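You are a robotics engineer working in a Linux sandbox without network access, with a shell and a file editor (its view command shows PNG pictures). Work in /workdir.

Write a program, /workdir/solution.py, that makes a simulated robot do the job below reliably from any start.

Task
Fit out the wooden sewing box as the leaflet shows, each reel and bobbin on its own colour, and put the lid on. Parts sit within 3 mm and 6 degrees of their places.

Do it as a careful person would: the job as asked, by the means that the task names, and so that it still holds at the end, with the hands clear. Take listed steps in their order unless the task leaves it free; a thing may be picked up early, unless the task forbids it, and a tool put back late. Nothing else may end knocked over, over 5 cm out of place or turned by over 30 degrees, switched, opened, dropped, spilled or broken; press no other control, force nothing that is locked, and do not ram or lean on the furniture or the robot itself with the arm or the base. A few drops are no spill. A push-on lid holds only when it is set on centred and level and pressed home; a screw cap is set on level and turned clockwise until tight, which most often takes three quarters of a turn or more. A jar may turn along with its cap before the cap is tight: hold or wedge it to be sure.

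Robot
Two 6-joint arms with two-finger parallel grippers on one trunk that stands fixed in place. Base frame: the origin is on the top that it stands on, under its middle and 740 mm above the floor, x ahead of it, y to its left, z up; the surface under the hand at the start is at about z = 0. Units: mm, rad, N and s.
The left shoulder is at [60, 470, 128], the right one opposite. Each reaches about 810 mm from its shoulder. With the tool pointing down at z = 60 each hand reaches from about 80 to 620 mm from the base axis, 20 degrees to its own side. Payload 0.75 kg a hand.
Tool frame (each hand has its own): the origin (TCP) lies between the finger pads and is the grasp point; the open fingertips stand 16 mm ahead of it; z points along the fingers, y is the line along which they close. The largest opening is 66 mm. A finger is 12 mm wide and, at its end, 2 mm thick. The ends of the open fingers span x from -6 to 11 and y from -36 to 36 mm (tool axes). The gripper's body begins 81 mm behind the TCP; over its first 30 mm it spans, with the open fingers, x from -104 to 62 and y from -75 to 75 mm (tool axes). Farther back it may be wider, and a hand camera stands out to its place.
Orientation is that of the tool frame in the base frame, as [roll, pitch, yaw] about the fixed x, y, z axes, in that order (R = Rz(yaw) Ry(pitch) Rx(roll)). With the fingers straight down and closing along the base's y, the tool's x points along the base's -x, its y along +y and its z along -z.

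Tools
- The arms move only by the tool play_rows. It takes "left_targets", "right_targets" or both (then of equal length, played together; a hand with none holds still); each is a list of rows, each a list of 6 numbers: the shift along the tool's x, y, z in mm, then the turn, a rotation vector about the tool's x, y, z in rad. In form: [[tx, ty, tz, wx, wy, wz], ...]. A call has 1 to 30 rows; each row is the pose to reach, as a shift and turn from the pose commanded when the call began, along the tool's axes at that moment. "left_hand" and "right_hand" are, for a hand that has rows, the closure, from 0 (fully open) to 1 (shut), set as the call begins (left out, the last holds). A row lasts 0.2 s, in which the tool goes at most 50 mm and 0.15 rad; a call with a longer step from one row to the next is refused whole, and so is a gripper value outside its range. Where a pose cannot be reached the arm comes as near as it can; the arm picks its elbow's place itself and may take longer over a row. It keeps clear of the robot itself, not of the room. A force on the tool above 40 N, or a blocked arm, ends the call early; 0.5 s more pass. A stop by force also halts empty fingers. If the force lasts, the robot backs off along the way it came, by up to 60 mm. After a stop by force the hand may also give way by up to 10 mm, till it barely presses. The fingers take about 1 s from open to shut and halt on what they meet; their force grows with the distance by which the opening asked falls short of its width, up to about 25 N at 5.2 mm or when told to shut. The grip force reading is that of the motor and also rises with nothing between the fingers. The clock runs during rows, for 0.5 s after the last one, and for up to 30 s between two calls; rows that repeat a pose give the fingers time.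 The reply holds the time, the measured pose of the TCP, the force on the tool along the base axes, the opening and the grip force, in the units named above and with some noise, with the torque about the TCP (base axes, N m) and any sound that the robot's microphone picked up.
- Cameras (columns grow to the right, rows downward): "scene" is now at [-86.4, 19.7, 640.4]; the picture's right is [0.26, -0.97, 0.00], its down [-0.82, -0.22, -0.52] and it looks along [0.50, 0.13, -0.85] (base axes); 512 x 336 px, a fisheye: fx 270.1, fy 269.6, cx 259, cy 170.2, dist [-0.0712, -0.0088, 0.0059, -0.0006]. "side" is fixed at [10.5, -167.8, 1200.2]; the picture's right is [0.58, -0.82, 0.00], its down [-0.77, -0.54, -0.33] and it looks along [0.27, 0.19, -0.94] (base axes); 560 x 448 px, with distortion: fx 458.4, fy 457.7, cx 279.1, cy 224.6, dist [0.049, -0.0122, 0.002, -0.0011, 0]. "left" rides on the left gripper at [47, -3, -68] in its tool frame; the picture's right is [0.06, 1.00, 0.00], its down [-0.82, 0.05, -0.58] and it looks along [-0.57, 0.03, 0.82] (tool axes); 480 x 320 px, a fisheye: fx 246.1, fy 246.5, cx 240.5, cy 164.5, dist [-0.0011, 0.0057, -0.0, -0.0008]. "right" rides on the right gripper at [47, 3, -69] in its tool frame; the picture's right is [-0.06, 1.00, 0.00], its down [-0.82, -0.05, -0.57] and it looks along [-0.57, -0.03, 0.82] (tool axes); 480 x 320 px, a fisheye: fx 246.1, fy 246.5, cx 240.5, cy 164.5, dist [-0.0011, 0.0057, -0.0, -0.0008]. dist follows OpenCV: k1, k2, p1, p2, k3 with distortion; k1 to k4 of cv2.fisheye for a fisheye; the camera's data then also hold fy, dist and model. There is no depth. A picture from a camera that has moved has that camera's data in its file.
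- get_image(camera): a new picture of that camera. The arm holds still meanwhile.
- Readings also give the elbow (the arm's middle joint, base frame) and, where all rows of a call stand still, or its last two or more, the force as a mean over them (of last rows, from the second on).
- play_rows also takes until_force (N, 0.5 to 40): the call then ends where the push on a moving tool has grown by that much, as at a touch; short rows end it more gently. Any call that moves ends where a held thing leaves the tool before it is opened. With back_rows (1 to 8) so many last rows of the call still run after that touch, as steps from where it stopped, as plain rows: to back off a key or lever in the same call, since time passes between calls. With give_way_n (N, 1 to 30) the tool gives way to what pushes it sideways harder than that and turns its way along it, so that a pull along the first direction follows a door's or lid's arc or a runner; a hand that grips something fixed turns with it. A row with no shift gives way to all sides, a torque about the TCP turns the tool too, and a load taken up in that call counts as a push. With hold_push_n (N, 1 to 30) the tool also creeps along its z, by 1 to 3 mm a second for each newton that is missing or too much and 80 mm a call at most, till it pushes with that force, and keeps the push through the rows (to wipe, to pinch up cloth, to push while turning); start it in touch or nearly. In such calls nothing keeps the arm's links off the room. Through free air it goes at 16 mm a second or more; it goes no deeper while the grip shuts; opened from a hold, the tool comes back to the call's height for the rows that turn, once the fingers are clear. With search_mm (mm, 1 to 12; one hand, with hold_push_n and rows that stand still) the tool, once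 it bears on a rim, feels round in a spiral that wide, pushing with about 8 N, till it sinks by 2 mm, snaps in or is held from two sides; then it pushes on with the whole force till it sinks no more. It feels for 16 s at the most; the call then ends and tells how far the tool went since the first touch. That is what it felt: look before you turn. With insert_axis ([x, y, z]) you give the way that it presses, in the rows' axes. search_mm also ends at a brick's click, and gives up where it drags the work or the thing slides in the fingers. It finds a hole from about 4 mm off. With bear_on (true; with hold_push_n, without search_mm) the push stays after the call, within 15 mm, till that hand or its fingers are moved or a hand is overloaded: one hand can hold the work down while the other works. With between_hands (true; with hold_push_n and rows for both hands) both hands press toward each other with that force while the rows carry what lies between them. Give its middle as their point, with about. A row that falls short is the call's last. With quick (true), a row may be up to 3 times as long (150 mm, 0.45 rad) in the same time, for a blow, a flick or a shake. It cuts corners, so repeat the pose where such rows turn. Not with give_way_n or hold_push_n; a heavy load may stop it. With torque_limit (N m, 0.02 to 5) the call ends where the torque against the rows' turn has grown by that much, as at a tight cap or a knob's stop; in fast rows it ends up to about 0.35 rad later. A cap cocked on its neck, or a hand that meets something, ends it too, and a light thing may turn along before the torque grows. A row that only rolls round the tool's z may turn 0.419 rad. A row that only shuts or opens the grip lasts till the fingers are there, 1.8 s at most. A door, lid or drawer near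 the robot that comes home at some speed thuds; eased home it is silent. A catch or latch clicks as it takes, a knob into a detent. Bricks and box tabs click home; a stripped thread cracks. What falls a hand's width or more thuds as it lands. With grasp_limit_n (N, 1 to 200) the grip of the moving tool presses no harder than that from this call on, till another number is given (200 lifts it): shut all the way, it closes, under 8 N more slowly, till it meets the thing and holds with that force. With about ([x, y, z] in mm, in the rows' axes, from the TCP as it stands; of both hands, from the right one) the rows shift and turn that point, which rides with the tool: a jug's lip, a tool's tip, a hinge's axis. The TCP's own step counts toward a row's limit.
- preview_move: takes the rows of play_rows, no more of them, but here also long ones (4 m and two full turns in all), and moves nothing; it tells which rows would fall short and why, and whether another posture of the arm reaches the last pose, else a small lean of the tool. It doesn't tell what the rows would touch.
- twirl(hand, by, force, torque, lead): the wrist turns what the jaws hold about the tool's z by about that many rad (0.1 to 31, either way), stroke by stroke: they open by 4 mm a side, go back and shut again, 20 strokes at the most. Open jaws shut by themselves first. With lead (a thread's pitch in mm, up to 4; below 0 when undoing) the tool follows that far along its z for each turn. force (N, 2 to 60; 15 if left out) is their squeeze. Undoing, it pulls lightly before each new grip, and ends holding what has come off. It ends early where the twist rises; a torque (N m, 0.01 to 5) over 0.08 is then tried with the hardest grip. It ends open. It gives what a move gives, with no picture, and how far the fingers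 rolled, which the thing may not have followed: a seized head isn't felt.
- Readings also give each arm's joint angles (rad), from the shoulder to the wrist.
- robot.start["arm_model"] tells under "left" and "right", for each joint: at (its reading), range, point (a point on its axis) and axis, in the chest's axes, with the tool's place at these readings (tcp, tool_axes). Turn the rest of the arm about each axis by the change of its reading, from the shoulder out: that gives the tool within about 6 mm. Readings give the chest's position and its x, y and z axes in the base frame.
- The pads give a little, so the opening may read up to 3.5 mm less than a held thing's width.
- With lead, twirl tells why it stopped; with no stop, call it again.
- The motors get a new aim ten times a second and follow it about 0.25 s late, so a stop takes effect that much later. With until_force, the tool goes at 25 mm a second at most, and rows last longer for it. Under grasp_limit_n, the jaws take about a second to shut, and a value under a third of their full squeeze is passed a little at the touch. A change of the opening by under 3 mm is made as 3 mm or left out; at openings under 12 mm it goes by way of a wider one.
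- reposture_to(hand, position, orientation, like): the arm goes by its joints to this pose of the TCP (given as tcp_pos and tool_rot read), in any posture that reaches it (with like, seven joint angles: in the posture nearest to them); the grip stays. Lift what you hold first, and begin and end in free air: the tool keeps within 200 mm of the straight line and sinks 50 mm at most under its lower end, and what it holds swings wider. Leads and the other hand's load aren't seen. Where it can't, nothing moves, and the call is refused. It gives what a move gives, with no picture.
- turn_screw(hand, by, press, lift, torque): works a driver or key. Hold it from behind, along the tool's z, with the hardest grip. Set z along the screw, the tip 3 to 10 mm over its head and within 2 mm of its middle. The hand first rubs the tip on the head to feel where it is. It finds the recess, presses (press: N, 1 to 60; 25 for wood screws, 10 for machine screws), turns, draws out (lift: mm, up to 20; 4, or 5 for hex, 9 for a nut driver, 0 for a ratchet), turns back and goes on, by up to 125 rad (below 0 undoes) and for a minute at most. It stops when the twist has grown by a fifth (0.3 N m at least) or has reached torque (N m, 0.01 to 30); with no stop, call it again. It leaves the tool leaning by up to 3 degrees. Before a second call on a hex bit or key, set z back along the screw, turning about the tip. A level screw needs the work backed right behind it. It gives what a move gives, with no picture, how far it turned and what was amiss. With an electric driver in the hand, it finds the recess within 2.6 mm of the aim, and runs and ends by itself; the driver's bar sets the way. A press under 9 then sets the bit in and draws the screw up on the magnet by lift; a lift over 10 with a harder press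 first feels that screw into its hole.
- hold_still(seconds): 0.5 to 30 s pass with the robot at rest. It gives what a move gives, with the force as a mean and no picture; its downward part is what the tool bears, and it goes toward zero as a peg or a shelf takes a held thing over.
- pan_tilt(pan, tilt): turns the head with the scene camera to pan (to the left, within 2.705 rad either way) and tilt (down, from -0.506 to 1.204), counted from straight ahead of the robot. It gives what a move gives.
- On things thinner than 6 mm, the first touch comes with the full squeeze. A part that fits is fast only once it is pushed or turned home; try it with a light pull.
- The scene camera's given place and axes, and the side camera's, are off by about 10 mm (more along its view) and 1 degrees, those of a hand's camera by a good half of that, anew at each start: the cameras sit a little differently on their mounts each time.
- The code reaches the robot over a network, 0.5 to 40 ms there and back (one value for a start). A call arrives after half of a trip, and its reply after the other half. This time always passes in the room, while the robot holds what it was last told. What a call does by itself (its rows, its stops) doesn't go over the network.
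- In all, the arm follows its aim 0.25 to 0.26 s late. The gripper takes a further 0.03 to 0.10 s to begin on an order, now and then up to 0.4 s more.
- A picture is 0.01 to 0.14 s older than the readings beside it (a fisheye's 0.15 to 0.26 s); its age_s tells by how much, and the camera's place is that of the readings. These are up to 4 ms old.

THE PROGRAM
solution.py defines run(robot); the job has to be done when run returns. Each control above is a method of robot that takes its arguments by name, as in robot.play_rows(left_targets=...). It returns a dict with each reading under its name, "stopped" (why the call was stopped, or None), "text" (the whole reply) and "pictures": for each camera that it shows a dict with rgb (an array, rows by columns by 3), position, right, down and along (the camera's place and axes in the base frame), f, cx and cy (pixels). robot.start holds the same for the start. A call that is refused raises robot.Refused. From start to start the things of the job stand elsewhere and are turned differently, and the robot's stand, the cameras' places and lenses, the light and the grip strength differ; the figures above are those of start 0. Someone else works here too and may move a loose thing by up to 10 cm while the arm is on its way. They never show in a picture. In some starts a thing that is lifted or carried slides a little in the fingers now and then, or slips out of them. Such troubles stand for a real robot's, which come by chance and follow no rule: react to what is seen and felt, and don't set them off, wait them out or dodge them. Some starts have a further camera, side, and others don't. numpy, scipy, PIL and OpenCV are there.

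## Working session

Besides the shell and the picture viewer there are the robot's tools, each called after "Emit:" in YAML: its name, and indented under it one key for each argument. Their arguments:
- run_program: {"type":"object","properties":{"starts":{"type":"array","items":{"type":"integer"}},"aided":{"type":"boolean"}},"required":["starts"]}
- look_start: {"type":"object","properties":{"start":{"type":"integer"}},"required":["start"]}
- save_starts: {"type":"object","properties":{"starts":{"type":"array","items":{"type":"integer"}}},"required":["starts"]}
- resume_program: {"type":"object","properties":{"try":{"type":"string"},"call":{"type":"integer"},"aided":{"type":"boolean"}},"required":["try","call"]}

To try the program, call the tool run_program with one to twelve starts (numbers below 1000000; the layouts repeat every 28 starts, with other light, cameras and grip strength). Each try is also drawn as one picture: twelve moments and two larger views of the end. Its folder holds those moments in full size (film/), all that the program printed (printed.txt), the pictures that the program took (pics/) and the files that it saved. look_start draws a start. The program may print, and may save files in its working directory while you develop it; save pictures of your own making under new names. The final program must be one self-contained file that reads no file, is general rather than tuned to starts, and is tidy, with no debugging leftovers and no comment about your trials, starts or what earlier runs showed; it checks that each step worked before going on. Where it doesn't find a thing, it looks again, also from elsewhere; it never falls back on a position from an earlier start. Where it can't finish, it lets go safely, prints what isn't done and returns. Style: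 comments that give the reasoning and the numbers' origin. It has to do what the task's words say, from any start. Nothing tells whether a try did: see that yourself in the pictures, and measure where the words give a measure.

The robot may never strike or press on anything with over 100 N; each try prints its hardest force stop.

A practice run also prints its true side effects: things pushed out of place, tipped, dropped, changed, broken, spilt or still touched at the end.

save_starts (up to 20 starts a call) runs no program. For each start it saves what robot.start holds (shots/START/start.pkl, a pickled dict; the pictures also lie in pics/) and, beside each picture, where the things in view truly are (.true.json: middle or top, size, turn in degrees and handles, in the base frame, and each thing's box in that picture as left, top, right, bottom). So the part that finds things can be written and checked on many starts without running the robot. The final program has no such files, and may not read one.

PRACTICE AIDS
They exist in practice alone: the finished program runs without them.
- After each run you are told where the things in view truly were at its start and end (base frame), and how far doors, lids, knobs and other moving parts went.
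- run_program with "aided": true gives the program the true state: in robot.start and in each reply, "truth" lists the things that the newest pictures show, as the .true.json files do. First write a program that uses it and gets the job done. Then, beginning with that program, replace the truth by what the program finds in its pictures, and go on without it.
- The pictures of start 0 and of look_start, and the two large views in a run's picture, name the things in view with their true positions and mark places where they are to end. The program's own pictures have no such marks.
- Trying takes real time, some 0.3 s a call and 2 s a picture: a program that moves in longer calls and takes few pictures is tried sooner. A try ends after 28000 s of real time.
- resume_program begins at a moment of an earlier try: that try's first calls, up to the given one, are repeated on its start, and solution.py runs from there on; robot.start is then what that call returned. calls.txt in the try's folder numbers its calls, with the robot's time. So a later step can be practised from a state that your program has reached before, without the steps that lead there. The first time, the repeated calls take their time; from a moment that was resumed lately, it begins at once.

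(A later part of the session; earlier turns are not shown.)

```bash
cd /workdir; cat src/k_find.py
```

```text
# ----------------------------------------------------------------------------------------------
# Finding the things
# ----------------------------------------------------------------------------------------------
WALL = Shape().solid((0, 300), (-1500, 1500), (0, 1200)).block((6, 300), (-1500, 1500), (0, 1200), FELT, 1, False)
# The rack's three slots lie 32 mm apart; the long divider stands in an outer one.
RACK_SLOTS = [flat_pose(0, y, 8) for y in (-32, 0, 32)]
TABLE_POINTS = np.array([(x, y, 15.0) for x in range(-20, 680, 25) for y in range(-500, 660, 25)])


def lying_pose(part, place, yaw):
    return flat_pose(*place[:2], place[2] + part.width / 2, yaw) @ pose(R=rot((0, part.topples, 0))) @ pose(-UP * part.height / 2)


def group_edges(view, group, T, others):
    """The visible edges of a group of shapes [(shape, place), ...] at T, as those of one thing."""
    parts = []
    for i, (shape, place) in enumerate(group):
        e = visible_edges(view, shape, T @ place, [(s, T @ p) for s, p in group[:i] + group[i + 1:]] + others, 4)
        parts.append((apply(place, e.P), e.D @ place[:3, :3].T, e.change))
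    return Edges(view, *map(np.vstack, zip(*parts)))


class Finder(Worker):
    def __init__(self, robot):
        super().__init__(robot)
        self.lens, self.head_error = {}, np.eye(4)

    def head_view(self):
        """A picture of the whole table, with the arms out of the way."""
        self.robot.pan_tilt(pan=0.0, tilt=1.05)
        self.robot.hold_still(seconds=0.5)
        view = View(self.robot.get_image(camera="scene")["pictures"]["scene"])
        view.T, view.others = self.head_error @ view.T, [self.figure(arm) for arm in self.arms.values()]
        return view

    def calibrate_head(self, view):
        """Put the head's camera right by the box, once the hands have measured where that is."""
        explain(view, view.others)
        for _, T in match(view, [(BOX, np.eye(4))], turned_about(self.rig.box(), (-0.03, 0, 0.03)), 60, 3)[:1]:
            fit = Fit(lambda T: [visible_edges(view, BOX, T, view.others)], T, information(20, 0.015), (4, 3, 2, 2))
            note("head", fit.count, fit.share, gap(fit.T, self.rig.box()) * (1, 1, 1, 57, 57, 57))
            if fit.share > 0.6:
                self.head_error = self.rig.box() @ inv(fit.T)
                view.T = self.head_error @ view.T

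    def find_large(self, view, group, yaws, but, lying=np.eye(4), centres=((330, -300), (330, 0), (330, 300))):
        """The correlation and the pose of a large thing's best match anywhere in the head's view."""
        explain(view, self.room.scene(but) + view.others)
        rough = [found for x, y in centres
                 for found in match(view, group, [flat_pose(x, y, 0, yaw) @ lying for yaw in yaws], 230, 6)]
        fine = [found for _, T in sorted(rough, key=lambda f: -f[0])[:4]
                for found in match(view, group, turned_about(T, np.arange(-2, 3) * 3 * DEG), 16, 4)]
        return max(fine, key=lambda f: f[0], default=(0, None))

    def find_box(self, view, last=None):
        group = [(BOX, np.eye(4))] + [(thing.shape, thing.seat) for thing in self.room.kit if thing.seated]
        yaws = np.arange(24) * 15 * DEG if last is None else heading(last) + np.arange(-4, 5) * 12 * DEG
        score, T = self.find_large(view, group, yaws, [self.room.box, *self.room.kit])
        note("box", score)
        if score < 0.55:
            raise Trouble("the box is not to be seen")
        self.rig.put_box(T, 20)

    def find_walls(self, view, margin):
        """Put the walls where the view shows them, less a margin. The left arm's foot takes up y to 572 mm."""
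        walls = self.room.walls
        for axis in (0, 1):
            at = find_wall(view, axis, self.room.scene(walls.values()) + view.others)
            note("wall", axis, at)
            if at and (axis not in walls or -30 < at - walls[axis].T[axis, 3] < 110):
                wall = walls.setdefault(axis, Thing("wall", WALL))
                wall.T = flat_pose(0, 0, 0, axis * np.pi / 2) @ flat_pose(max(at - margin, 566), 0)

    def find_rack(self, view):
        """Find the rack, with the dividers that have not been taken from it."""
        room = self.room
        slots = {thing: slot for thing, slot in zip(room.kit, RACK_SLOTS) if not thing.handled}
        group = [(RACK, np.eye(4))] + [(thing.shape, slot) for thing, slot in slots.items()]
        score, T = self.find_large(view, group, np.arange(24) * 15 * DEG, [room.rack, *slots])
        note("rack", score)
        if score > 0.5:
            room.rack.T = T
            for thing, slot in slots.items():
                thing.T = T @ slot

    def find_lid(self, view):
        lid = self.room.kit[-1]
        score, T = self.find_large(view, [(LID, np.eye(4))], np.arange(18) * 10 * DEG, [lid])
        note("lid", score)
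        lid.T = T if score > 0.5 else None

    def overview(self, view, margin):
        """Find the large things in the head's view, each in what those before it leave unexplained."""
        room = self.room
        for thing in (room.rack, room.board, room.leaflet, *room.kit):
            thing.T = None
        self.find_rack(view)
        self.find_lid(view)
        score, T = self.find_large(view, [(BOARD, np.eye(4))], np.arange(-3, 4) * 10 * DEG, [room.board])
        room.board.T = T if score > 0.25 else None
        score, T = self.find_large(view, [(LEAFLET, np.eye(4))], np.arange(-3, 4) * 8 * DEG, [room.leaflet], LEAFLET_LEAN, [(540, 40)])
        room.leaflet.T = T if score > 0.35 else None
        self.find_walls(view, margin)

    def calibrate(self, arm, count=6):
        """Look at the box from several sides: that tells the arm's errors, and where the box is."""
        seen = 0
        for turn, slant, distance in ((0, 30, 280), (0.8, 25, 260), (-0.8, 25, 260), (0, 50, 300), (1.6, 20, 230), (-1.6, 20, 230))[:count]:
            middle = apply(self.rig.box(), (0, 0, 30))
            poses = [camera_pose(middle, bearing(arm.side, middle) + turn * k, (slant + more) * DEG, distance + farther)
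                     for k in (1, 0.7) for more, farther in ((0, 0), (12, 0), (12, 50), (25, 50))]
            view = self.go_and_look(arm, poses, (55, 30, 20)[min(seen, 2)])
            seen += bool(view and view.box_fit)
            note("calibrate", arm.side, view and view.box_fit and (view.box_fit.count, round(view.box_fit.share, 2), round(view.box_fit.surprise)))
        return seen

    def showing(self, lens, cameras):
        """How well each of these camera poses shows each of the table's points, from 0 to 1."""
        Q = np.einsum("npi,nij->npj", TABLE_POINTS - cameras[:, None, :3, 3], cameras[:, :3, :3]).astype(np.float32)
        return lens.sees(lens.pixels(Q)) * np.clip((520 - norm(Q, axis=2)) / 150, 0, 1).astype(np.float32)

    def sweep(self, weights, done, in_box=()):
        """Take the pictures that show the most of the table's points by their weights, till done() holds."""
        options = []
        for arm in self.arms.values() if not done() else ():
            poses = np.array([camera_pose(np.array([x, y, 0.0]), bearing(arm.side, (x, y)) + turn, slant * DEG, 320)
                              for x in range(110, 600, 90) for y in range(-440, 600, 90)
                              for turn in (-1.5, -0.75, 0, 0.75, 1.5) for slant in (10, 30)])
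            poses = poses[slack(arm.side, self.rig.joints(arm.side, poses)) > 0.08]
            options.append((arm, poses, self.showing(self.lens[arm.side], poses @ self.rig.mount(arm.side))))
        need, last = np.ones(len(TABLE_POINTS), np.float32), None
        while not done():
            gains = [np.minimum(shown, need) @ weights * (1.5 if arm is last else 1) for arm, _, shown in options]
            (arm, poses, shown), gain = max(zip(options, gains), key=lambda o: o[1].max())
            if gain.max() < 30 * weights.mean():
                return
            order, last = np.argsort(-gain)[:12], arm
            self.park(arm.mate)
            view = self.go_and_look(arm, poses[order])
            shown[order] = 0
            if view:
                self.notice(view, in_box=in_box)
                rays = TABLE_POINTS - view.T[:3, 3]
                clear = cast(self.room.scene(self.room.kit), view.T[:3, 3], unit(rays))[0] > norm(rays, axis=1) - 30
                need = np.maximum(need - self.showing(self.lens[arm.side], view.T[None])[0] * np.where(clear, 0.8, 0.2), 0)
                note("sweep", arm.side, gain.max(), need.mean())

    def in_view(self, view, shape, T, scene):
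        """The share of a shape's edges that the view should show, and from near enough."""
        eye = view.T[:3, 3]
        P = apply(T, shape.edges(apply(inv(T), eye), 8)[0])
        P = P[::len(P) // 150 + 1]
        far = norm(P - eye, axis=1)
        return np.mean(view.sees(view.project(P), 4) & (far < 480) & (cast(scene, eye, unit(P - eye))[0] > far - 12))

    def groups(self, thing):
        """The ways a large thing may look: the rack, with what it still holds, either way round."""
        room = self.room
        if thing is not room.rack:
            return [[(thing, np.eye(4))]]
        inside = [(t, inv(thing.T) @ t.T) for t in room.kit[:3] if t.T is not None and not t.seated]
        inside = [(t, place) for t, place in inside if norm(place[:3, 3]) < 50 and lean(place) < 0.2]
        return [[(thing, np.eye(4))] + [(t, flat_pose(0, 0, 0, turn) @ place) for t, place in inside] for turn in (0, np.pi)]

    def check_large(self, view, thing):
        """Measure the rack, the board, the leaflet or the lid anew if the view shows enough of it."""
        groups = self.groups(thing)
        scene = self.room.scene([t for t, _ in groups[0]]) + view.others
        seen = self.in_view(view, thing.shape, thing.T, scene)
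        if seen < max(0.35, thing.score - 0.15):
            return
        explain(view, scene)
        best = None
        for reach, turns in ((40, (-3, 0, 3)), (125, range(-24, 25, 8))):
            for group in groups:
                shapes = [(t.shape, place) for t, place in group]
                for score, T in match(view, shapes, turned_about(thing.T, np.array(turns) * DEG), reach, 3)[:1]:
                    fit = Fit(lambda T: [group_edges(view, shapes, T, scene)], T, information((5, 5, 1), (0.005, 0.005, 0.05)), (8, 5, 3, 2))
                    note("large", thing.name, reach, seen, score, fit.count, fit.share, gap(fit.T, thing.T)[:2])
                    if score > 0.3 and fit.count > 60 and fit.share > 0.45 and (best is None or fit.share + score > best[0]):
                        best = fit.share + score, fit.T, group
            if best:
                T = step(thing.T, gap(best[1], thing.T) * (1, 1, 0, 0, 0, 1))
                for t, place in best[2]:
                    t.T, t.score = T @ place, seen
                return

    def resting_poses(self, thing, place):
        """The ways in which a round part may stand or lie at this place."""
        room, part, board = self.room, thing.shape, self.room.board.T
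        under = room.scene([*room.kit[:-1], *room.walls.values()])
        level = 500 - np.median([cast(under, np.r_[place[:2] + d, 500], -UP[None])[0][0]
                                 for d in ((7, 0), (-4, 6), (-4, -6))])
        level = 8 if 8 < level < 26 and norm(place[:2] - room.box.T[:2, 3]) > 170 else level
        poses, seat = [flat_pose(*place[:2], level)], room.box.T @ thing.seat
        if norm(place[:2] - seat[:2, 3]) < 20:
            # Caught on the edge of its seat, it leans by about 0.16 rad.
            poses += [seat] + [raised(seat, 4) @ pose(R=rot((0.16 * np.cos(a), 0.16 * np.sin(a), 0))) for a in range(6)]
        if board is not None:
            # On the board a bobbin sits on a collar; over its edge a part leans with one side on the table.
            local = apply(inv(board), place)[:2]
            inside = (104, 123) - np.abs(local)
            if inside.min() > 0 and part.height < 15:
                poses.append(flat_pose(*place[:2], 15))
            for k in np.flatnonzero(np.abs(inside) < part.width / 2 + part.height / 4) if inside.min() > -part.width else ():
                axis = np.cross(UP, board[:3, k]) * np.sign(local[k])
                poses += [pose((*place[:2], 0.4 * part.width * tilt), rot(axis * tilt)) for tilt in (0.22, 0.36)]
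                poses += [flat_pose(*place[:2], 8 - min(level, 8))]
        if part.width < 40:
            poses += [lying_pose(part, (*place[:2], level), k * np.pi / 6) for k in range(6 if part.flips else 12)]
        return poses

    def judge(self, view, thing, poses, reach, scene, count=2):
        """The best few of these poses for a part, slid by up to reach mm and fitted, with scores from 0 to 1."""
        part, judged = thing.shape, [(0.0, poses[0])]
        group, grain = [(part, np.eye(4))], np.clip(norm(poses[0][:3, 3] - view.T[:3, 3]) / view.f, part.width / 20, 2.5)
        found = match_outline(view, part, poses, reach, scene) if part.shiny else match(view, group, poses, reach, grain, scene)
        for likeness, T in found[:count]:
            if likeness > max(0.25, found[0][0] - 0.06 * count) and self.in_view(view, part, T, scene) > 0.6:
                fit = Fit(lambda T: [visible_edges(view, part, T, scene, 1.5)], T, information((3, 3, 0.5), (0.06, 0.06, 0.1)), (3, 2))
                if part.shiny:
                    score = (likeness + sum(f[0] for f in match(view, group, [T], 1.5 * grain, grain, scene))) / 2
                else:
                    score = 0.65 * likeness + 0.35 * fit.share * min(1, fit.count / 25)
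                judged.append((score, fit.T))
        return sorted(judged, key=lambda j: -j[0])

    def backdrop(self, view, but):
        """Explain a view by all but these things. Returns that scene, and where the table and the box show."""
        room, fixed = self.room, self.room.things(but)
        scene = [(t.shape, t.T) for t in fixed] + [(room.feet, np.eye(4)), *view.others]
        explain(view, scene)
        return (scene, np.isin(view.behind, [-1] + [i for i, t in enumerate(fixed) if t is room.board or t.shape is LID]),
                np.isin(view.behind, [i for i, t in enumerate(fixed) if t is room.box or t.seated]))

    def place_of(self, view, uv, scene):
        """Where the middle of a part seen at this pixel would be; None if that is too far off to tell."""
        eye, ray = view.T[:3, 3], view.T[:3, :3] @ view.rays(uv)
        place = eye + ray * (cast(scene, eye, ray[None])[0][0] + 14 / min(ray[2], -0.1))
        near = norm(place - eye) < 470 and -50 < place[0] < 760 and -520 < place[1] < 700 and ray[2] < -0.4
        return place if near else None

    def confirm(self, view, thing, scene, others):
        """Whether the view shows a part where it was. One that it should show and doesn't is given up."""
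        if self.in_view(view, thing.shape, thing.T, scene + others) < 0.85:
            return False
        score, T = self.judge(view, thing, [thing.T], 16, scene)[0]
        if score < thing.shape.clear:
            score, T = max((score, T), self.judge(view, thing, self.resting_poses(thing, thing.middle), 16, scene)[0], key=lambda j: j[0])
        note("check", thing.name, score, thing.score)
        if score > thing.shape.clear - 0.3:
            thing.T = T if score > thing.score - 0.1 else thing.T
            thing.score = min(0.9, max(score, thing.score) + 0.02)
        else:
            thing.score -= 0.2
            if thing.score < thing.shape.clear - 0.3:
                thing.lose()
        return score > thing.shape.clear

    def notice(self, view, but=(), in_box=()):
        """Check all that should be in a picture, and search it for parts that are missing or have moved.

        Only the things in_box are sought in the box as well: its shadows would pass for the dull ones."""
        room, eye = self.room, view.T[:3, 3]
        for thing in (room.rack, room.board, room.leaflet, room.kit[-1]):
            if thing.T is not None and not thing.seated and thing not in but:
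                self.check_large(view, thing)
        held = [arm.held for arm in self.arms.values()]
        parts = [t for t in room.kit if t.shape.round and not t.seated and t not in but and t not in held]
        scene, ground, inside = self.backdrop(view, parts)
        sure = [thing for thing in parts if thing.T is not None and self.confirm(
            view, thing, scene, [(t.shape, t.T) for t in parts if t.T is not None and t is not thing])]
        offers = []
        for thing in [t for t in parts if t not in sure and t.score < 0.85 and not t.shape.shiny]:
            places = [self.place_of(view, uv, scene) for uv in blobs(view, ground | inside & (thing in in_box), thing.shape)]
            places = [p for p in places if p is not None and not any(t.score > 0.82 and norm(
                np.cross(t.middle - eye, unit(p - eye))) < 0.6 * max(t.shape.width, t.shape.height) for t in parts)]
            offers += [(*self.judge(view, thing, self.resting_poses(thing, place), thing.shape.width / 3 + 6, scene)[0], thing)
                       for place in places[:3]]
        for offer in sorted(offers, key=lambda o: -o[0]):
            self.accept(*offer, parts)
        for thing in [t for t in parts if t.shape.shiny and t not in sure]:
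            scene, ground, inside = self.backdrop(view, [thing])
            places = [self.place_of(view, uv, scene) for uv in glints(view, ground | inside & (thing in in_box))]
            for place in [p for p in places if p is not None][:4]:
                score, T = self.judge(view, thing, self.resting_poses(thing, place), 15, scene)[0]
                middle = apply(T, (0, 0, thing.shape.height / 2))
                if room.distances(middle[None, None], np.zeros(1), [thing], [(room.feet, np.eye(4))]).min() > 2.5:
                    self.accept(score, T, thing, ())

    def accept(self, score, T, thing, parts):
        """Take T for a part's pose if that is its best so far, and better than what else was thought to be there."""
        middle = apply(T, (0, 0, thing.shape.height / 2))
        rivals = [t for t in parts if t.T is not None and norm(t.middle - middle) < (t.shape.width + thing.shape.width) * 0.45]
        if score > max([thing.shape.clear - 0.15] + [t.score for t in (thing, *rivals)]) \
                and all(norm(middle - place) > 15 for place in thing.not_at):
            note("found", thing.name, score, middle.round(), lean(T))
            for rival in rivals:
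                rival.lose()
            thing.T, thing.score = T, score

    def close_views(self, point, distance=200, slant=38):
        """Pictures of a point from one side after another, each by the nearer arm if that can."""
        for turn in (0.9, -0.9, 0.0, 1.9, -1.9, np.pi):
            for arm in sorted(self.arms.values(), key=lambda a: norm(point - SHOULDER[a.side])):
                if not arm.held:
                    poses = [camera_pose(point, bearing(arm.side, point) + turn + aside, (slant + more) * DEG, distance + farther)
                             for farther in (0, 40, 90) for more in (0, -14, 12, -28) for aside in (0, 0.3, -0.3)]
                    self.park(arm.mate)
                    view = self.go_and_look(arm, poses)
                    if view:
                        yield view
                        break

    def study(self, thing):
        """Look at a round part from three sides and settle how it stands or lies, if it is there at all."""
        part, middle, views, guesses = thing.shape, thing.middle, [], []
        for view in self.close_views(middle):
            self.notice(view, [thing])
            scene = self.backdrop(view, [thing])[0]
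            if self.in_view(view, part, thing.T, scene) > 0.7:
                views.append((view, scene))
                guesses += self.judge(view, thing, [thing.T, *self.resting_poses(thing, middle)], 16, scene, 3)
            if len(views) == 3:
                break
        if not views:
            return
        # A pose that is right in one picture only has the wrong height or lean: the others show it elsewhere.
        judged = max(([self.judge(view, thing, [T], 4, scene)[0] for view, scene in views]
                      for _, T in sorted(guesses, key=lambda g: -g[0])[:7]), key=lambda js: sum(j[0] for j in js))
        scores, T = np.array([j[0] for j in judged]) + 1e-6, judged[0][1]
        note("study", thing.name, scores, lean(T), T[:3, 3])
        if scores.mean() < part.clear - 0.24:
            thing.not_at.append(middle)
            thing.lose()
        else:
            thing.T = step(T, np.average([gap(j[1], T) for j in judged], 0, scores ** 4))
            thing.score = max(scores.max(), part.clear + 0.05)

    def seek(self, thing):
        """Look for a thing: round its last place, in the box, then everywhere."""
        room = self.room
        if not thing.shape.round:
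            return self.seek_large(thing)
        weights = [np.ones(len(TABLE_POINTS), np.float32)]
        if thing.last is not None:
            weights.insert(0, np.float32(np.exp(-0.5 * (norm((TABLE_POINTS - thing.last[:3, 3])[:, :2], axis=1) / 80) ** 2)))
        for weight in weights:
            self.sweep(weight, lambda: thing.T is not None, [thing] if thing.handled else ())
            if thing.T is None and thing.handled:
                for view in self.close_views(apply(room.box.T, (0, 0, 30)), 260, 18):
                    self.notice(view, in_box=[thing])
                    if thing.T is not None:
                        return
        if thing.T is None:
            thing.not_at.clear()

    def seek_large(self, thing):
        """Look for the lid or a divider, first with the head and then from nearby."""
        room = self.room
        for arm in self.arms.values():
            self.park(arm)
        view = self.head_view()
        if thing.shape is LID:
            self.find_lid(view)
        else:
            self.find_rack(view)
        large = thing if thing.shape is LID else room.rack
        if large.T is not None:
            large.score = 0.0
            for view in self.close_views(large.T[:3, 3], 280, 25):
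                self.check_large(view, large)
                if large.score:
                    return

    def find_box_again(self):
        """Someone has moved the box: find it with the head, then with a free hand."""
        for arm in self.arms.values():
            self.park(arm)
        self.find_box(self.head_view(), self.rig.box())
        self.calibrate(next(arm for arm in self.arms.values() if not arm.held), 3)

    def get_ready(self):
        for arm in self.arms.values():
            arm.sync()
            self.travel(arm, PARK[arm.side], **arm.opened(FULL_OPENING))
            view = arm.look()
            note("mount", arm.learn_mount(view).share)
            # What the camera shows well: 12 px clear of the fingers and of the picture's rim.
            view.free = cv2.erode(view.free.astype(np.uint8), np.ones((25, 25)), borderValue=0) > 0
            self.lens[arm.side] = view
        # Till it is calibrated, the head's camera misplaces the walls by up to 45 mm; then by 15, a hand's by 6.
        view = self.head_view()
        self.find_box(view)
        self.overview(view, 45)
        for arm in self.arms.values():
            self.calibrate(arm)
            self.park(arm)
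        self.calibrate_head(view)
        self.overview(view, 15)
        corner = self.go_and_look(self.arms["left"], [camera_pose(np.array([x, y, 0.0]), 0.8, 45 * DEG, 300)
                                                      for y in (560, 520, 470) for x in (560, 500)])
        if corner:
            self.find_walls(corner, 6)
            self.notice(corner)
```

```bash
cd /workdir; cat src/e_things.py src/h_room.py
```

```text
# ----------------------------------------------------------------------------------------------
# The kit. Sizes in mm, as measured in hand-camera pictures; z = 0 is each thing's underside.
# ----------------------------------------------------------------------------------------------
COLOURS = {"yellow": (200, 160, 45), "green": (72, 114, 65), "blue": (66, 80, 122), "red": (160, 55, 47)}
# Places in the box, as the leaflet shows them: x along it, y toward the side with the reels.
FLOOR, BLOCK_TOP, POST_TOP, LINER_TOP, RIM = 10.3, 38.0, 29.7, 62.1, 67.7
REEL_PEGS = {"yellow": (-68, 44), "green": (68, 44), "blue": (108, 44), "red": (-108, 44)}
BOBBIN_PINS = {"yellow": (19, 63), "green": (-19, 25), "blue": (19, 25), "red": (-19, 63)}
TAPE_RING, CUSHION_RING, NEEDLE_SOCKET, THIMBLE_POST = (88, -44), (-88, -44), (20, -44), (-20, -44)


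def box_shape():
    s, slot = Shape(), 2.15
    s.block((-135, 135), (-91, 91), (2.7, FLOOR), FELT, edges=False).solid((-135, 135), (-91, 91), (0, FLOOR))
    for k in (-1, 1):
        s.block((-140, 140), sorted((k * 90.7, k * 96)), (2.7, RIM), WOOD, 0.5)
        s.block(sorted((k * 134.7, k * 140)), (-90.7, 90.7), (2.7, RIM), WOOD, 0.5)
        for x in ((-134.7, -44 - slot), (-44 + slot, 44 - slot), (44 + slot, 134.7)):
            s.block(x, sorted((k * 86, k * 90.7)), (FLOOR, LINER_TOP), WOOD, 0.5)
        for y in ((-86, -slot), (slot, 86)):
            s.block(sorted((k * 130, k * 134.7)), y, (FLOOR, LINER_TOP), WOOD, 0.5)
        # The slots for the dividers lie in shadow.
        for x in (-44, 44):
            s.block((x - slot, x + slot), sorted((k * 86.1, k * 90.7)), (FLOOR, 59), DIM, 0.5, False)
        s.block(sorted((k * 130.1, k * 134.7)), (-slot, slot), (FLOOR, 59), DIM, 0.5, False)
        for x, y, top in ((130, 86, LINER_TOP), (135, 91, RIM)):
            s.solid((-140, 140), (k * y, k * 96), (0, top)).solid((k * x, k * 140), (-96, 96), (0, top))
    s.block((-38, 38), (6, 82), (FLOOR, BLOCK_TOP), WOOD, 0.45).solid((-38, 38), (6, 82), (0, BLOCK_TOP))
    for colour, (x, y) in REEL_PEGS.items():
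        s.turned(x, y, [(17.1, FLOOR + 0.2), (5.3, FLOOR + 0.2)], COLOURS[colour])
        s.turned(x, y, [(2.8, FLOOR), (2.8, 42.3), (1.6, 43.8), (0, 43.8)], WOOD).post(x, y, (0, 44), 3)
    for colour, (x, y) in BOBBIN_PINS.items():
        s.turned(x, y, [(13.7, BLOCK_TOP + 0.2), (4.3, BLOCK_TOP + 0.2)], COLOURS[colour])
        s.turned(x, y, [(2.3, BLOCK_TOP), (2.3, 50.8), (1.3, 51.8), (0, 51.8)], BRASS).post(x, y, (0, 52), 3)
    for place, inner, outer, top in ((TAPE_RING, 25.35, 29.1, 18.4), (CUSHION_RING, 25.35, 29.1, 18.4),
                                     (NEEDLE_SOCKET, 10.25, 13.45, 30.3)):
        s.turned(*place, [(outer, FLOOR), (outer, top), (inner, top), (inner, FLOOR)], WOOD, 0.45)
        s.post(*place, (0, top), outer)
    s.turned(*THIMBLE_POST, [(11.9, FLOOR), (11.9, POST_TOP), (5, POST_TOP), (5, 46.8), (0, 46.8)], WOOD, 0.5)
    return s.post(*THIMBLE_POST, (0, POST_TOP), 12).post(*THIMBLE_POST, (0, 47), 5)


def rack_shape():
    s, colour = Shape(), (185, 150, 100)
    s.block((-75, 75), (-48, 48), (0, 8), colour, 0.55).solid((-75, 75), (-48, 48), (0, 8))
    for x in (-55, 55):
        for y in ((-48, -34.4), (-29.6, -2.4), (2.4, 29.6), (34.4, 48)):
            s.block((x - 8, x + 8), y, (8, 26), colour, 0.55)
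        s.solid((x - 8, x + 8), (-48, 48), (0, 26))
    return s


def board_shape():
    """The board that the bobbins come on, with its row of pins, row of pegs, post and ring."""
    s, colour = Shape(), (215, 182, 126)
    s.block((-104, 104), (-123, 123), (0, 8), colour, 0.55).solid((-104, 104), (-123, 123), (0, 8))
    for x, y, r, top in [(x, y, 2, top) for x, top in ((8, 24), (71, 22)) for y in (-90, -30, 30, 90)] + [(-61, 27, 3.5, 22)]:
        s.turned(x, y, [(r, 8), (r, top), (0, top)], WOOD, 0.45).post(x, y, (0, top), r + 0.5)
    return s.turned(-62, -22, [(12.7, 8), (12.7, 24), (10.2, 24), (10.2, 8)], WOOD, 0.4).post(-62, -22, (0, 24), 13)


def leaflet_shape():
    """The card, drawn lying flat, with its pictures; LEAFLET_LEAN stands it up, facing along -x."""
    s, dark, pale = Shape(), (115, 85, 50), (165, 135, 105)
    s.block((-208, 208), (4, 305), (-2, 0), PAPER).solid((-208, 208), (0, 305), (-40, 0))
    for u, v, colour in (((-168, -96), (197, 247), dark), ((-33, 37), (197, 247), pale), ((99, 169), (197, 247), pale),
                         ((-168, -96), (109, 159), pale), ((-64, 69), (102, 163), pale), ((99, 169), (109, 159), pale),
                         ((-168, -98), (21, 72), pale), ((-42, 48), (25, 87), dark), ((86, 186), (16, 84), dark),
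                         ((-196, 107), (279, 297), (140, 128, 112))):
        s.block(u, v, (0, 0.01), colour)
    return s


class Part(Shape):
    """A shape that gets picked up and fitted.

    width: between the pads. holds: places (x, z) on it for the pads, the best first.
    Heights above its seat: at gate it can catch on the box, under free it is past that, at drop it is let go.
    clear: a score above which a picture surely shows it."""

    def __init__(self, width, height, colour, holds, gate, free, drop, half_length=0.0):
        super().__init__()
        self.width, self.height, self.holds, self.half_length = width, height, holds, half_length
        self.colour, self.gate, self.free, self.clear = colour, gate, free, 0.75
        self.round, self.flat, self.flips, self.topples = not half_length, width < 10, False, 90 * DEG
        # The poses, in its seat's axes, in which it may be let go. A wide part leaves the fingers
        # little room: if need be it is let go higher, or leaning.
        self.leaves = [pose(UP * drop)] + [pose(UP * (drop + 4), rot(np.array(w) * 5 * DEG)) for w in (
            (0, 0, 0), (1, 1, 0), (1, -1, 0), (-1, 1, 0), (-1, -1, 0)) if width > 40]
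        if self.round:
            self.post(0, 0, (0, height), width / 2)

    def outline(self, profile, colour, shade=0.6):
        return self.turned(0, 0, profile, colour, shade)


def reel_shape(colour):
    s = Part(28, 44, colour, [(0, 35), (0, 27)], gate=33.5, free=29, drop=3)
    s.flips = True
    for z, k in ((0, 1), (44, -1)):
        s.outline([(3.25, z), (4.4, z)], WOOD).outline([(4.4, z), (11.3, z)], colour)
        s.outline([(11.3, z), (13.9, z + k * 0.5), (13.9, z + k * 3.05), (12.95, z + k * 3.05)], WOOD, 0.7)
    return s.outline([(3.25, 0), (3.25, 44)], DIM).outline([(12.95, 3.05), (12.95, 40.95)], colour, 0.5)


def bobbin_shape(colour):
    s = Part(20.4, 12, colour, [(0, 10)], gate=13.8, free=9.5, drop=3)
    s.flips = True
    s.outline([(2.9, 12), (10.15, 12), (10.15, 11), (9.65, 11), (9.65, 1), (10.15, 1)], colour, 0.6)
    return s.outline([(10.15, 1), (10.15, 0), (2.9, 0)], colour, 0.4).outline([(2.9, 0), (2.9, 12)], DIM)


def tape_shape():
    s = Part(48.5, 21, (215, 125, 136), [(0, 18.5)], gate=8.1, free=14, drop=5.5)
    s.outline([(0, 0), (22, 0), (24.25, 1.7), (24.25, 17.1), (20.8, 20.5), (7.7, 20.5)], s.colour, 0.7)
    return s.outline([(7.7, 20.5), (7.7, 21), (0, 21)], (215, 205, 185))


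def needle_case_shape():
    s = Part(17.5, 50.5, (95, 68, 45), [(0, 40), (0, 31)], gate=20, free=15, drop=3)
    s.dull = True
    s.outline([(0, 0), (7.3, 0), (8.6, 1.5), (8.6, 31), (8.75, 31)], s.colour, 0.7)
    s.outline([(8.75, 31), (8.75, 34)], BRASS, 0.8)
    return s.outline([(8.75, 34), (8.75, 45.8), (7.3, 49), (0, 50.5)], s.colour, 0.7)


def thimble_shape():
    s = Part(18, 22, (195, 185, 168), [(0, 14)], gate=17, free=12, drop=2)
    s.shiny, s.topples, s.clear = True, 96 * DEG, 0.62
    s.outline([(8.3, 0), (9.6, 0), (9.5, 2), (6.5, 20.8), (0, 22)], s.colour, 0.58)
    return s.outline([(8.3, 0), (5.5, 20), (0, 20)], (50, 46, 42))


def pincushion_shape():
    s = Part(48.6, 34.5, (145, 47, 44), [(0, 19.5)], gate=8.1, free=14, drop=5)
    s.outline([(0, 0), (12, 0), (17.5, 2.5), (21, 5.5), (23, 9), (24.3, 14), (24.3, 18), (23.6, 22), (22, 27),
               (19.5, 30), (16.5, 32), (12, 33.7), (7.1, 34.5)], s.colour, 0.8)
    return s.outline([(7.1, 34.5), (0, 34.5)], (65, 90, 58))


def divider_shape(half_length, notches, notched_above):
    holds = [(x, 36.5) for x in (0, -20, 20, -35, 35, -55, 55, -66, 66) if not notched_above or abs(abs(x) - 44) > 15]
    colour = (185, 150, 100)
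    s = Part(4, 44, colour, holds, gate=51.8, free=50.3, drop=0, half_length=half_length)
    whole, cut = ((0, 22), (22, 44)) if notched_above else ((22, 44), (0, 22))
    s.block((-half_length, half_length), (-2, 2), whole, colour, 0.55)
    ends = [-half_length, *[x + k * 2.3 for x in notches for k in (-1, 1)], half_length]
    for x in zip(ends[::2], ends[1::2]):
        s.block(x, (-2, 2), cut, colour, 0.55)
    return s.solid((-half_length, half_length), (-2, 2), (0, 44))


def lid_shape():
    colour = (200, 150, 90)
    s = Part(28, 36, colour, [(0, 26)], gate=5.6, free=4.1, drop=0, half_length=134)
    for k in (-1, 1):
        s.block((-134, 134), sorted((k * 69.9, k * 89.8)), (0, 7), colour, 0.5)
        s.block(sorted((k * 114, k * 134)), (-69.9, 69.9), (0, 7), colour, 0.5)
    s.block((-11, 11), (-69.9, 69.9), (0, 7), colour, 0.5).solid((-134, 134), (-90, 90), (0, 7)).post(0, 0, (0, 37), 14)
    return s.outline([(7, 7), (7, 13.2), (12.4, 19), (14.1, 24), (13.9, 29), (11.2, 34.2), (0, 36)], (75, 45, 28), 0.8)


BOX, RACK, BOARD, LEAFLET, LID = box_shape(), rack_shape(), board_shape(), leaflet_shape(), lid_shape()
LONG_DIVIDER, SHORT_DIVIDER = divider_shape(133.8, (-44, 44), True), divider_shape(89.8, (0,), False)
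LEAFLET_LEAN = pose(R=rot((0, 0, -np.pi / 2)) @ rot((60 * DEG, 0, 0)))


class Thing:
    """A shape in the room at the pose T (None while unknown), perhaps with a seat in the box.

    score: how well a hand camera's picture last bore that pose out. last: where it was before it went missing."""

    def __init__(self, name, shape, seat=None):
        self.name, self.shape, self.seat = name, shape, seat
        self.T, self.score, self.last, self.not_at = None, 0.0, None, []
        self.seated = self.handled = False

    def lose(self):
        self.last = self.last if self.T is None else self.T
        self.T, self.seated, self.score = None, False, 0.0

    @property
    def middle(self):
        return apply(self.T, (0, 0, self.shape.height / 2))


def kit():
    """The things to fit, in the leaflet's order."""
    things = [Thing("long divider", LONG_DIVIDER, flat_pose(0, 0, FLOOR))]
    things += [Thing("short divider", SHORT_DIVIDER, flat_pose(x, 0, FLOOR, np.pi / 2)) for x in (-44, 44)]
    things += [Thing(c + " reel", reel_shape(COLOURS[c]), flat_pose(*p, FLOOR)) for c, p in REEL_PEGS.items()]
    things += [Thing(c + " bobbin", bobbin_shape(COLOURS[c]), flat_pose(*p, BLOCK_TOP)) for c, p in BOBBIN_PINS.items()]
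    return things + [Thing("tape measure", tape_shape(), flat_pose(*TAPE_RING, FLOOR)),
                     Thing("needle case", needle_case_shape(), flat_pose(*NEEDLE_SOCKET, FLOOR)),
                     Thing("thimble", thimble_shape(), flat_pose(*THIMBLE_POST, POST_TOP)),
                     Thing("pincushion", pincushion_shape(), flat_pose(*CUSHION_RING, FLOOR)),
                     Thing("lid", LID, flat_pose(0, 0, LINER_TOP))]


# ----------------------------------------------------------------------------------------------
# What stands in the room, and how near to it a pose takes the arm
# ----------------------------------------------------------------------------------------------
def hand_balls(opening):
    """Balls (x, y, z, radius) that cover the hand; those of the body hold 10 mm to spare."""
    balls = []
    for h in (0, 4, 9, 14, 20, 27, 34, 42, 50, 62, 75):
        k = min(h, 50)
        for x in np.linspace(-1.7 - 0.365 * k, 8.5 + 0.2 * k + 0.3 * (h - k), 3 + k // 12):
            for y in (0.1 * k, 2 + 0.45 * k):
                balls += [(x, sign * (opening / 2 + y), 16.5 - h, 0) for sign in (-1, 1)]
    balls += [(x, y, -98, 27) for x in (-12, 12) for y in (-58, -29, 0, 29, 58)]
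    balls += [(46, 0, -82, 30), (-76, -12, -122, 42), (-76, 12, -122, 42), (-35, 0, -130, 45), (0, 0, -145, 50)]
    return np.array(balls, float)


def link_balls(side, T, q):
    """Balls that cover the wrist, the forearm and the upper arm for each pose T with joints q.

    The upper arm is a crook, whose corner stands out behind the robot when the arm folds."""
    c, s, cos, sin = np.cos(q[:, 0]), np.sin(q[:, 0]), np.cos(q[:, 1]), np.sin(q[:, 1])
    corner, across = SHOULDER[side] + UPPER_ARM * np.c_[sin * c, sin * s, cos], 30 * np.c_[-s, c, 0 * c]
    elbow, wrist = corner + ELBOW_OUT * np.c_[cos * c, cos * s, -sin], T[:, :3, 3] - HAND * T[:, :3, 2]
    centres = [wrist + k * (elbow - wrist) for k in (0, 0.25, 0.5, 0.75, 1)] + [(corner + SHOULDER[side]) / 2]
    return np.stack(centres + [corner + across, corner - across], 1), np.array([50.0] * 6 + [32] * 2)


def arm_figure(side, T, q, opening):
    """An arm with its tool at T as a shape, for the other arm to see and to keep clear of."""
    s, sizes = Shape(), [((-30, 30), (-76, 76), (-118, -80)), ((20, 64), (-20, 20), (-110, -62)),
                         ((-105, 45), (-35, 35), (-165, -92)), ((-35, 35), (-35, 35), (-235, -160))]
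    for low, high in ((0, 10), (10, 22), (22, 36), (36, 50), (50, 90)):
        h = min(high, 55)
        sizes += [((-2 - 0.365 * h, 9 + 0.2 * h), sorted((k * opening / 2, k * (opening / 2 + 2 + 0.45 * h))),
                   (17 - high, 17 - low)) for k in (-1, 1)]
    for size in sizes:
        s.block(*size, BLACK, 1, False).solid(*size)
    for x, y, z in apply(inv(T), link_balls(side, T[None], q[None])[0][0]):
        s.post(x, y, (z - 40, z + 40), 40)
    return s, T


def outline_balls(part):
    """Points round the underside and the top of a part."""
    if part.round:
        a = np.arange(8) * np.pi / 4
        ring = part.width / 2 * np.c_[np.cos(a), np.sin(a)]
    else:
        x, y = part.solids[0][3:5]
        ring = np.array([(i, j) for i in np.linspace(-x, x, 13) for j in np.linspace(-y, y, 2 + int(y / 15))])
    return np.array([(*p, z, 0) for p in ring for z in (0, 2 * part.solids[0][5])])


def clearances(shape, T, P, radii):
    """For each set of balls in P (sets x balls x 3), its distance from each solid of a shape, up to 30 mm."""
    S, Q = np.array(shape.solids), apply(inv(T), np.nan_to_num(P))
    half = S[:, 3:6] + S[:, 6:] * (1, 1, 0)
    reach = radii[:, None] + 30
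    sets, balls = np.nonzero(((Q > (S[:, :3] - half).min(0) - reach) & (Q < (S[:, :3] + half).max(0) + reach)).all(2))
    result = np.full((len(P), len(S)), 30.0)
    if len(sets):
        x, y, z = (np.abs(Q[sets, balls, k:k + 1] - S[:, k]).astype(np.float32) - S[:, k + 3].astype(np.float32)
                   for k in range(3))
        level = np.hypot(np.maximum(x, 0), np.maximum(y, 0)) + np.minimum(np.maximum(x, y), 0) - S[:, 6].astype(np.float32)
        d = np.hypot(np.maximum(level, 0), np.maximum(z, 0)) + np.minimum(np.maximum(level, z), 0)
        which, first = np.unique(sets, return_index=True)
        result[which] = np.minimum(np.minimum.reduceat(d - radii[balls, None], first), 30)
    return result


class Room:
    def __init__(self, rig):
        self.rig, self.kit = rig, kit()
        self.box, self.rack = Thing("box", BOX), Thing("rack", RACK)
        self.board, self.leaflet = Thing("board", BOARD), Thing("leaflet", LEAFLET)
        self.walls, self.refused = {}, []
        # The table, and the mast of the robot's head, which leans back from its foot.
        self.ground = Shape().solid((-900, 900), (-900, 900), (-100, 0))
        self.ground.post(10, 0, (0, 130), 52).post(-20, 0, (0, 700), 45)
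        self.feet = Shape().turned(10, 0, [(52, 0), (52, 30), (30, 30), (30, 300), (0, 300)], BLACK, 1)
        for x, y, _ in SHOULDER.values():
            self.feet.post(x, y, (0, 8), 102).post(x, y, (0, 75), 67).post(x, y, (0, 190), 62)
            self.feet.turned(x, y, [(102, 0), (102, 8), (67, 8), (62, 190), (0, 190)], BLACK, 1)

    def things(self, but=()):
        """All things whose places are known; what sits in the box goes with it."""
        self.box.T = self.rig.box()
        for thing in self.kit:
            if thing.seated:
                thing.T = self.box.T @ thing.seat
        return [t for t in (self.box, self.rack, self.board, self.leaflet, *self.walls.values(), *self.kit)
                if t.T is not None and t not in but]

    def scene(self, but=()):
        return [(t.shape, t.T) for t in self.things(but)]

    def distances(self, P, radii, but=(), more=()):
        scene = [(self.ground, np.eye(4)), *self.scene(but), *more]
        return np.hstack([clearances(shape, T, P, radii) for shape, T in scene])

    def hand_distances(self, side, T, q, balls, but=(), more=()):
        """The distance from every solid for each pose T of a hand covered by these balls."""
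        P = T[:, None, :3, 3] + np.einsum("nij,bj->nbi", T[:, :3, :3], balls[:, :3])
        links, radii = link_balls(side, T, q)
        return np.c_[self.distances(np.concatenate([P, links], 1), np.r_[balls[:, 3], radii], but, more),
                     clearances(self.feet, np.eye(4), P, balls[:, 3])]
```

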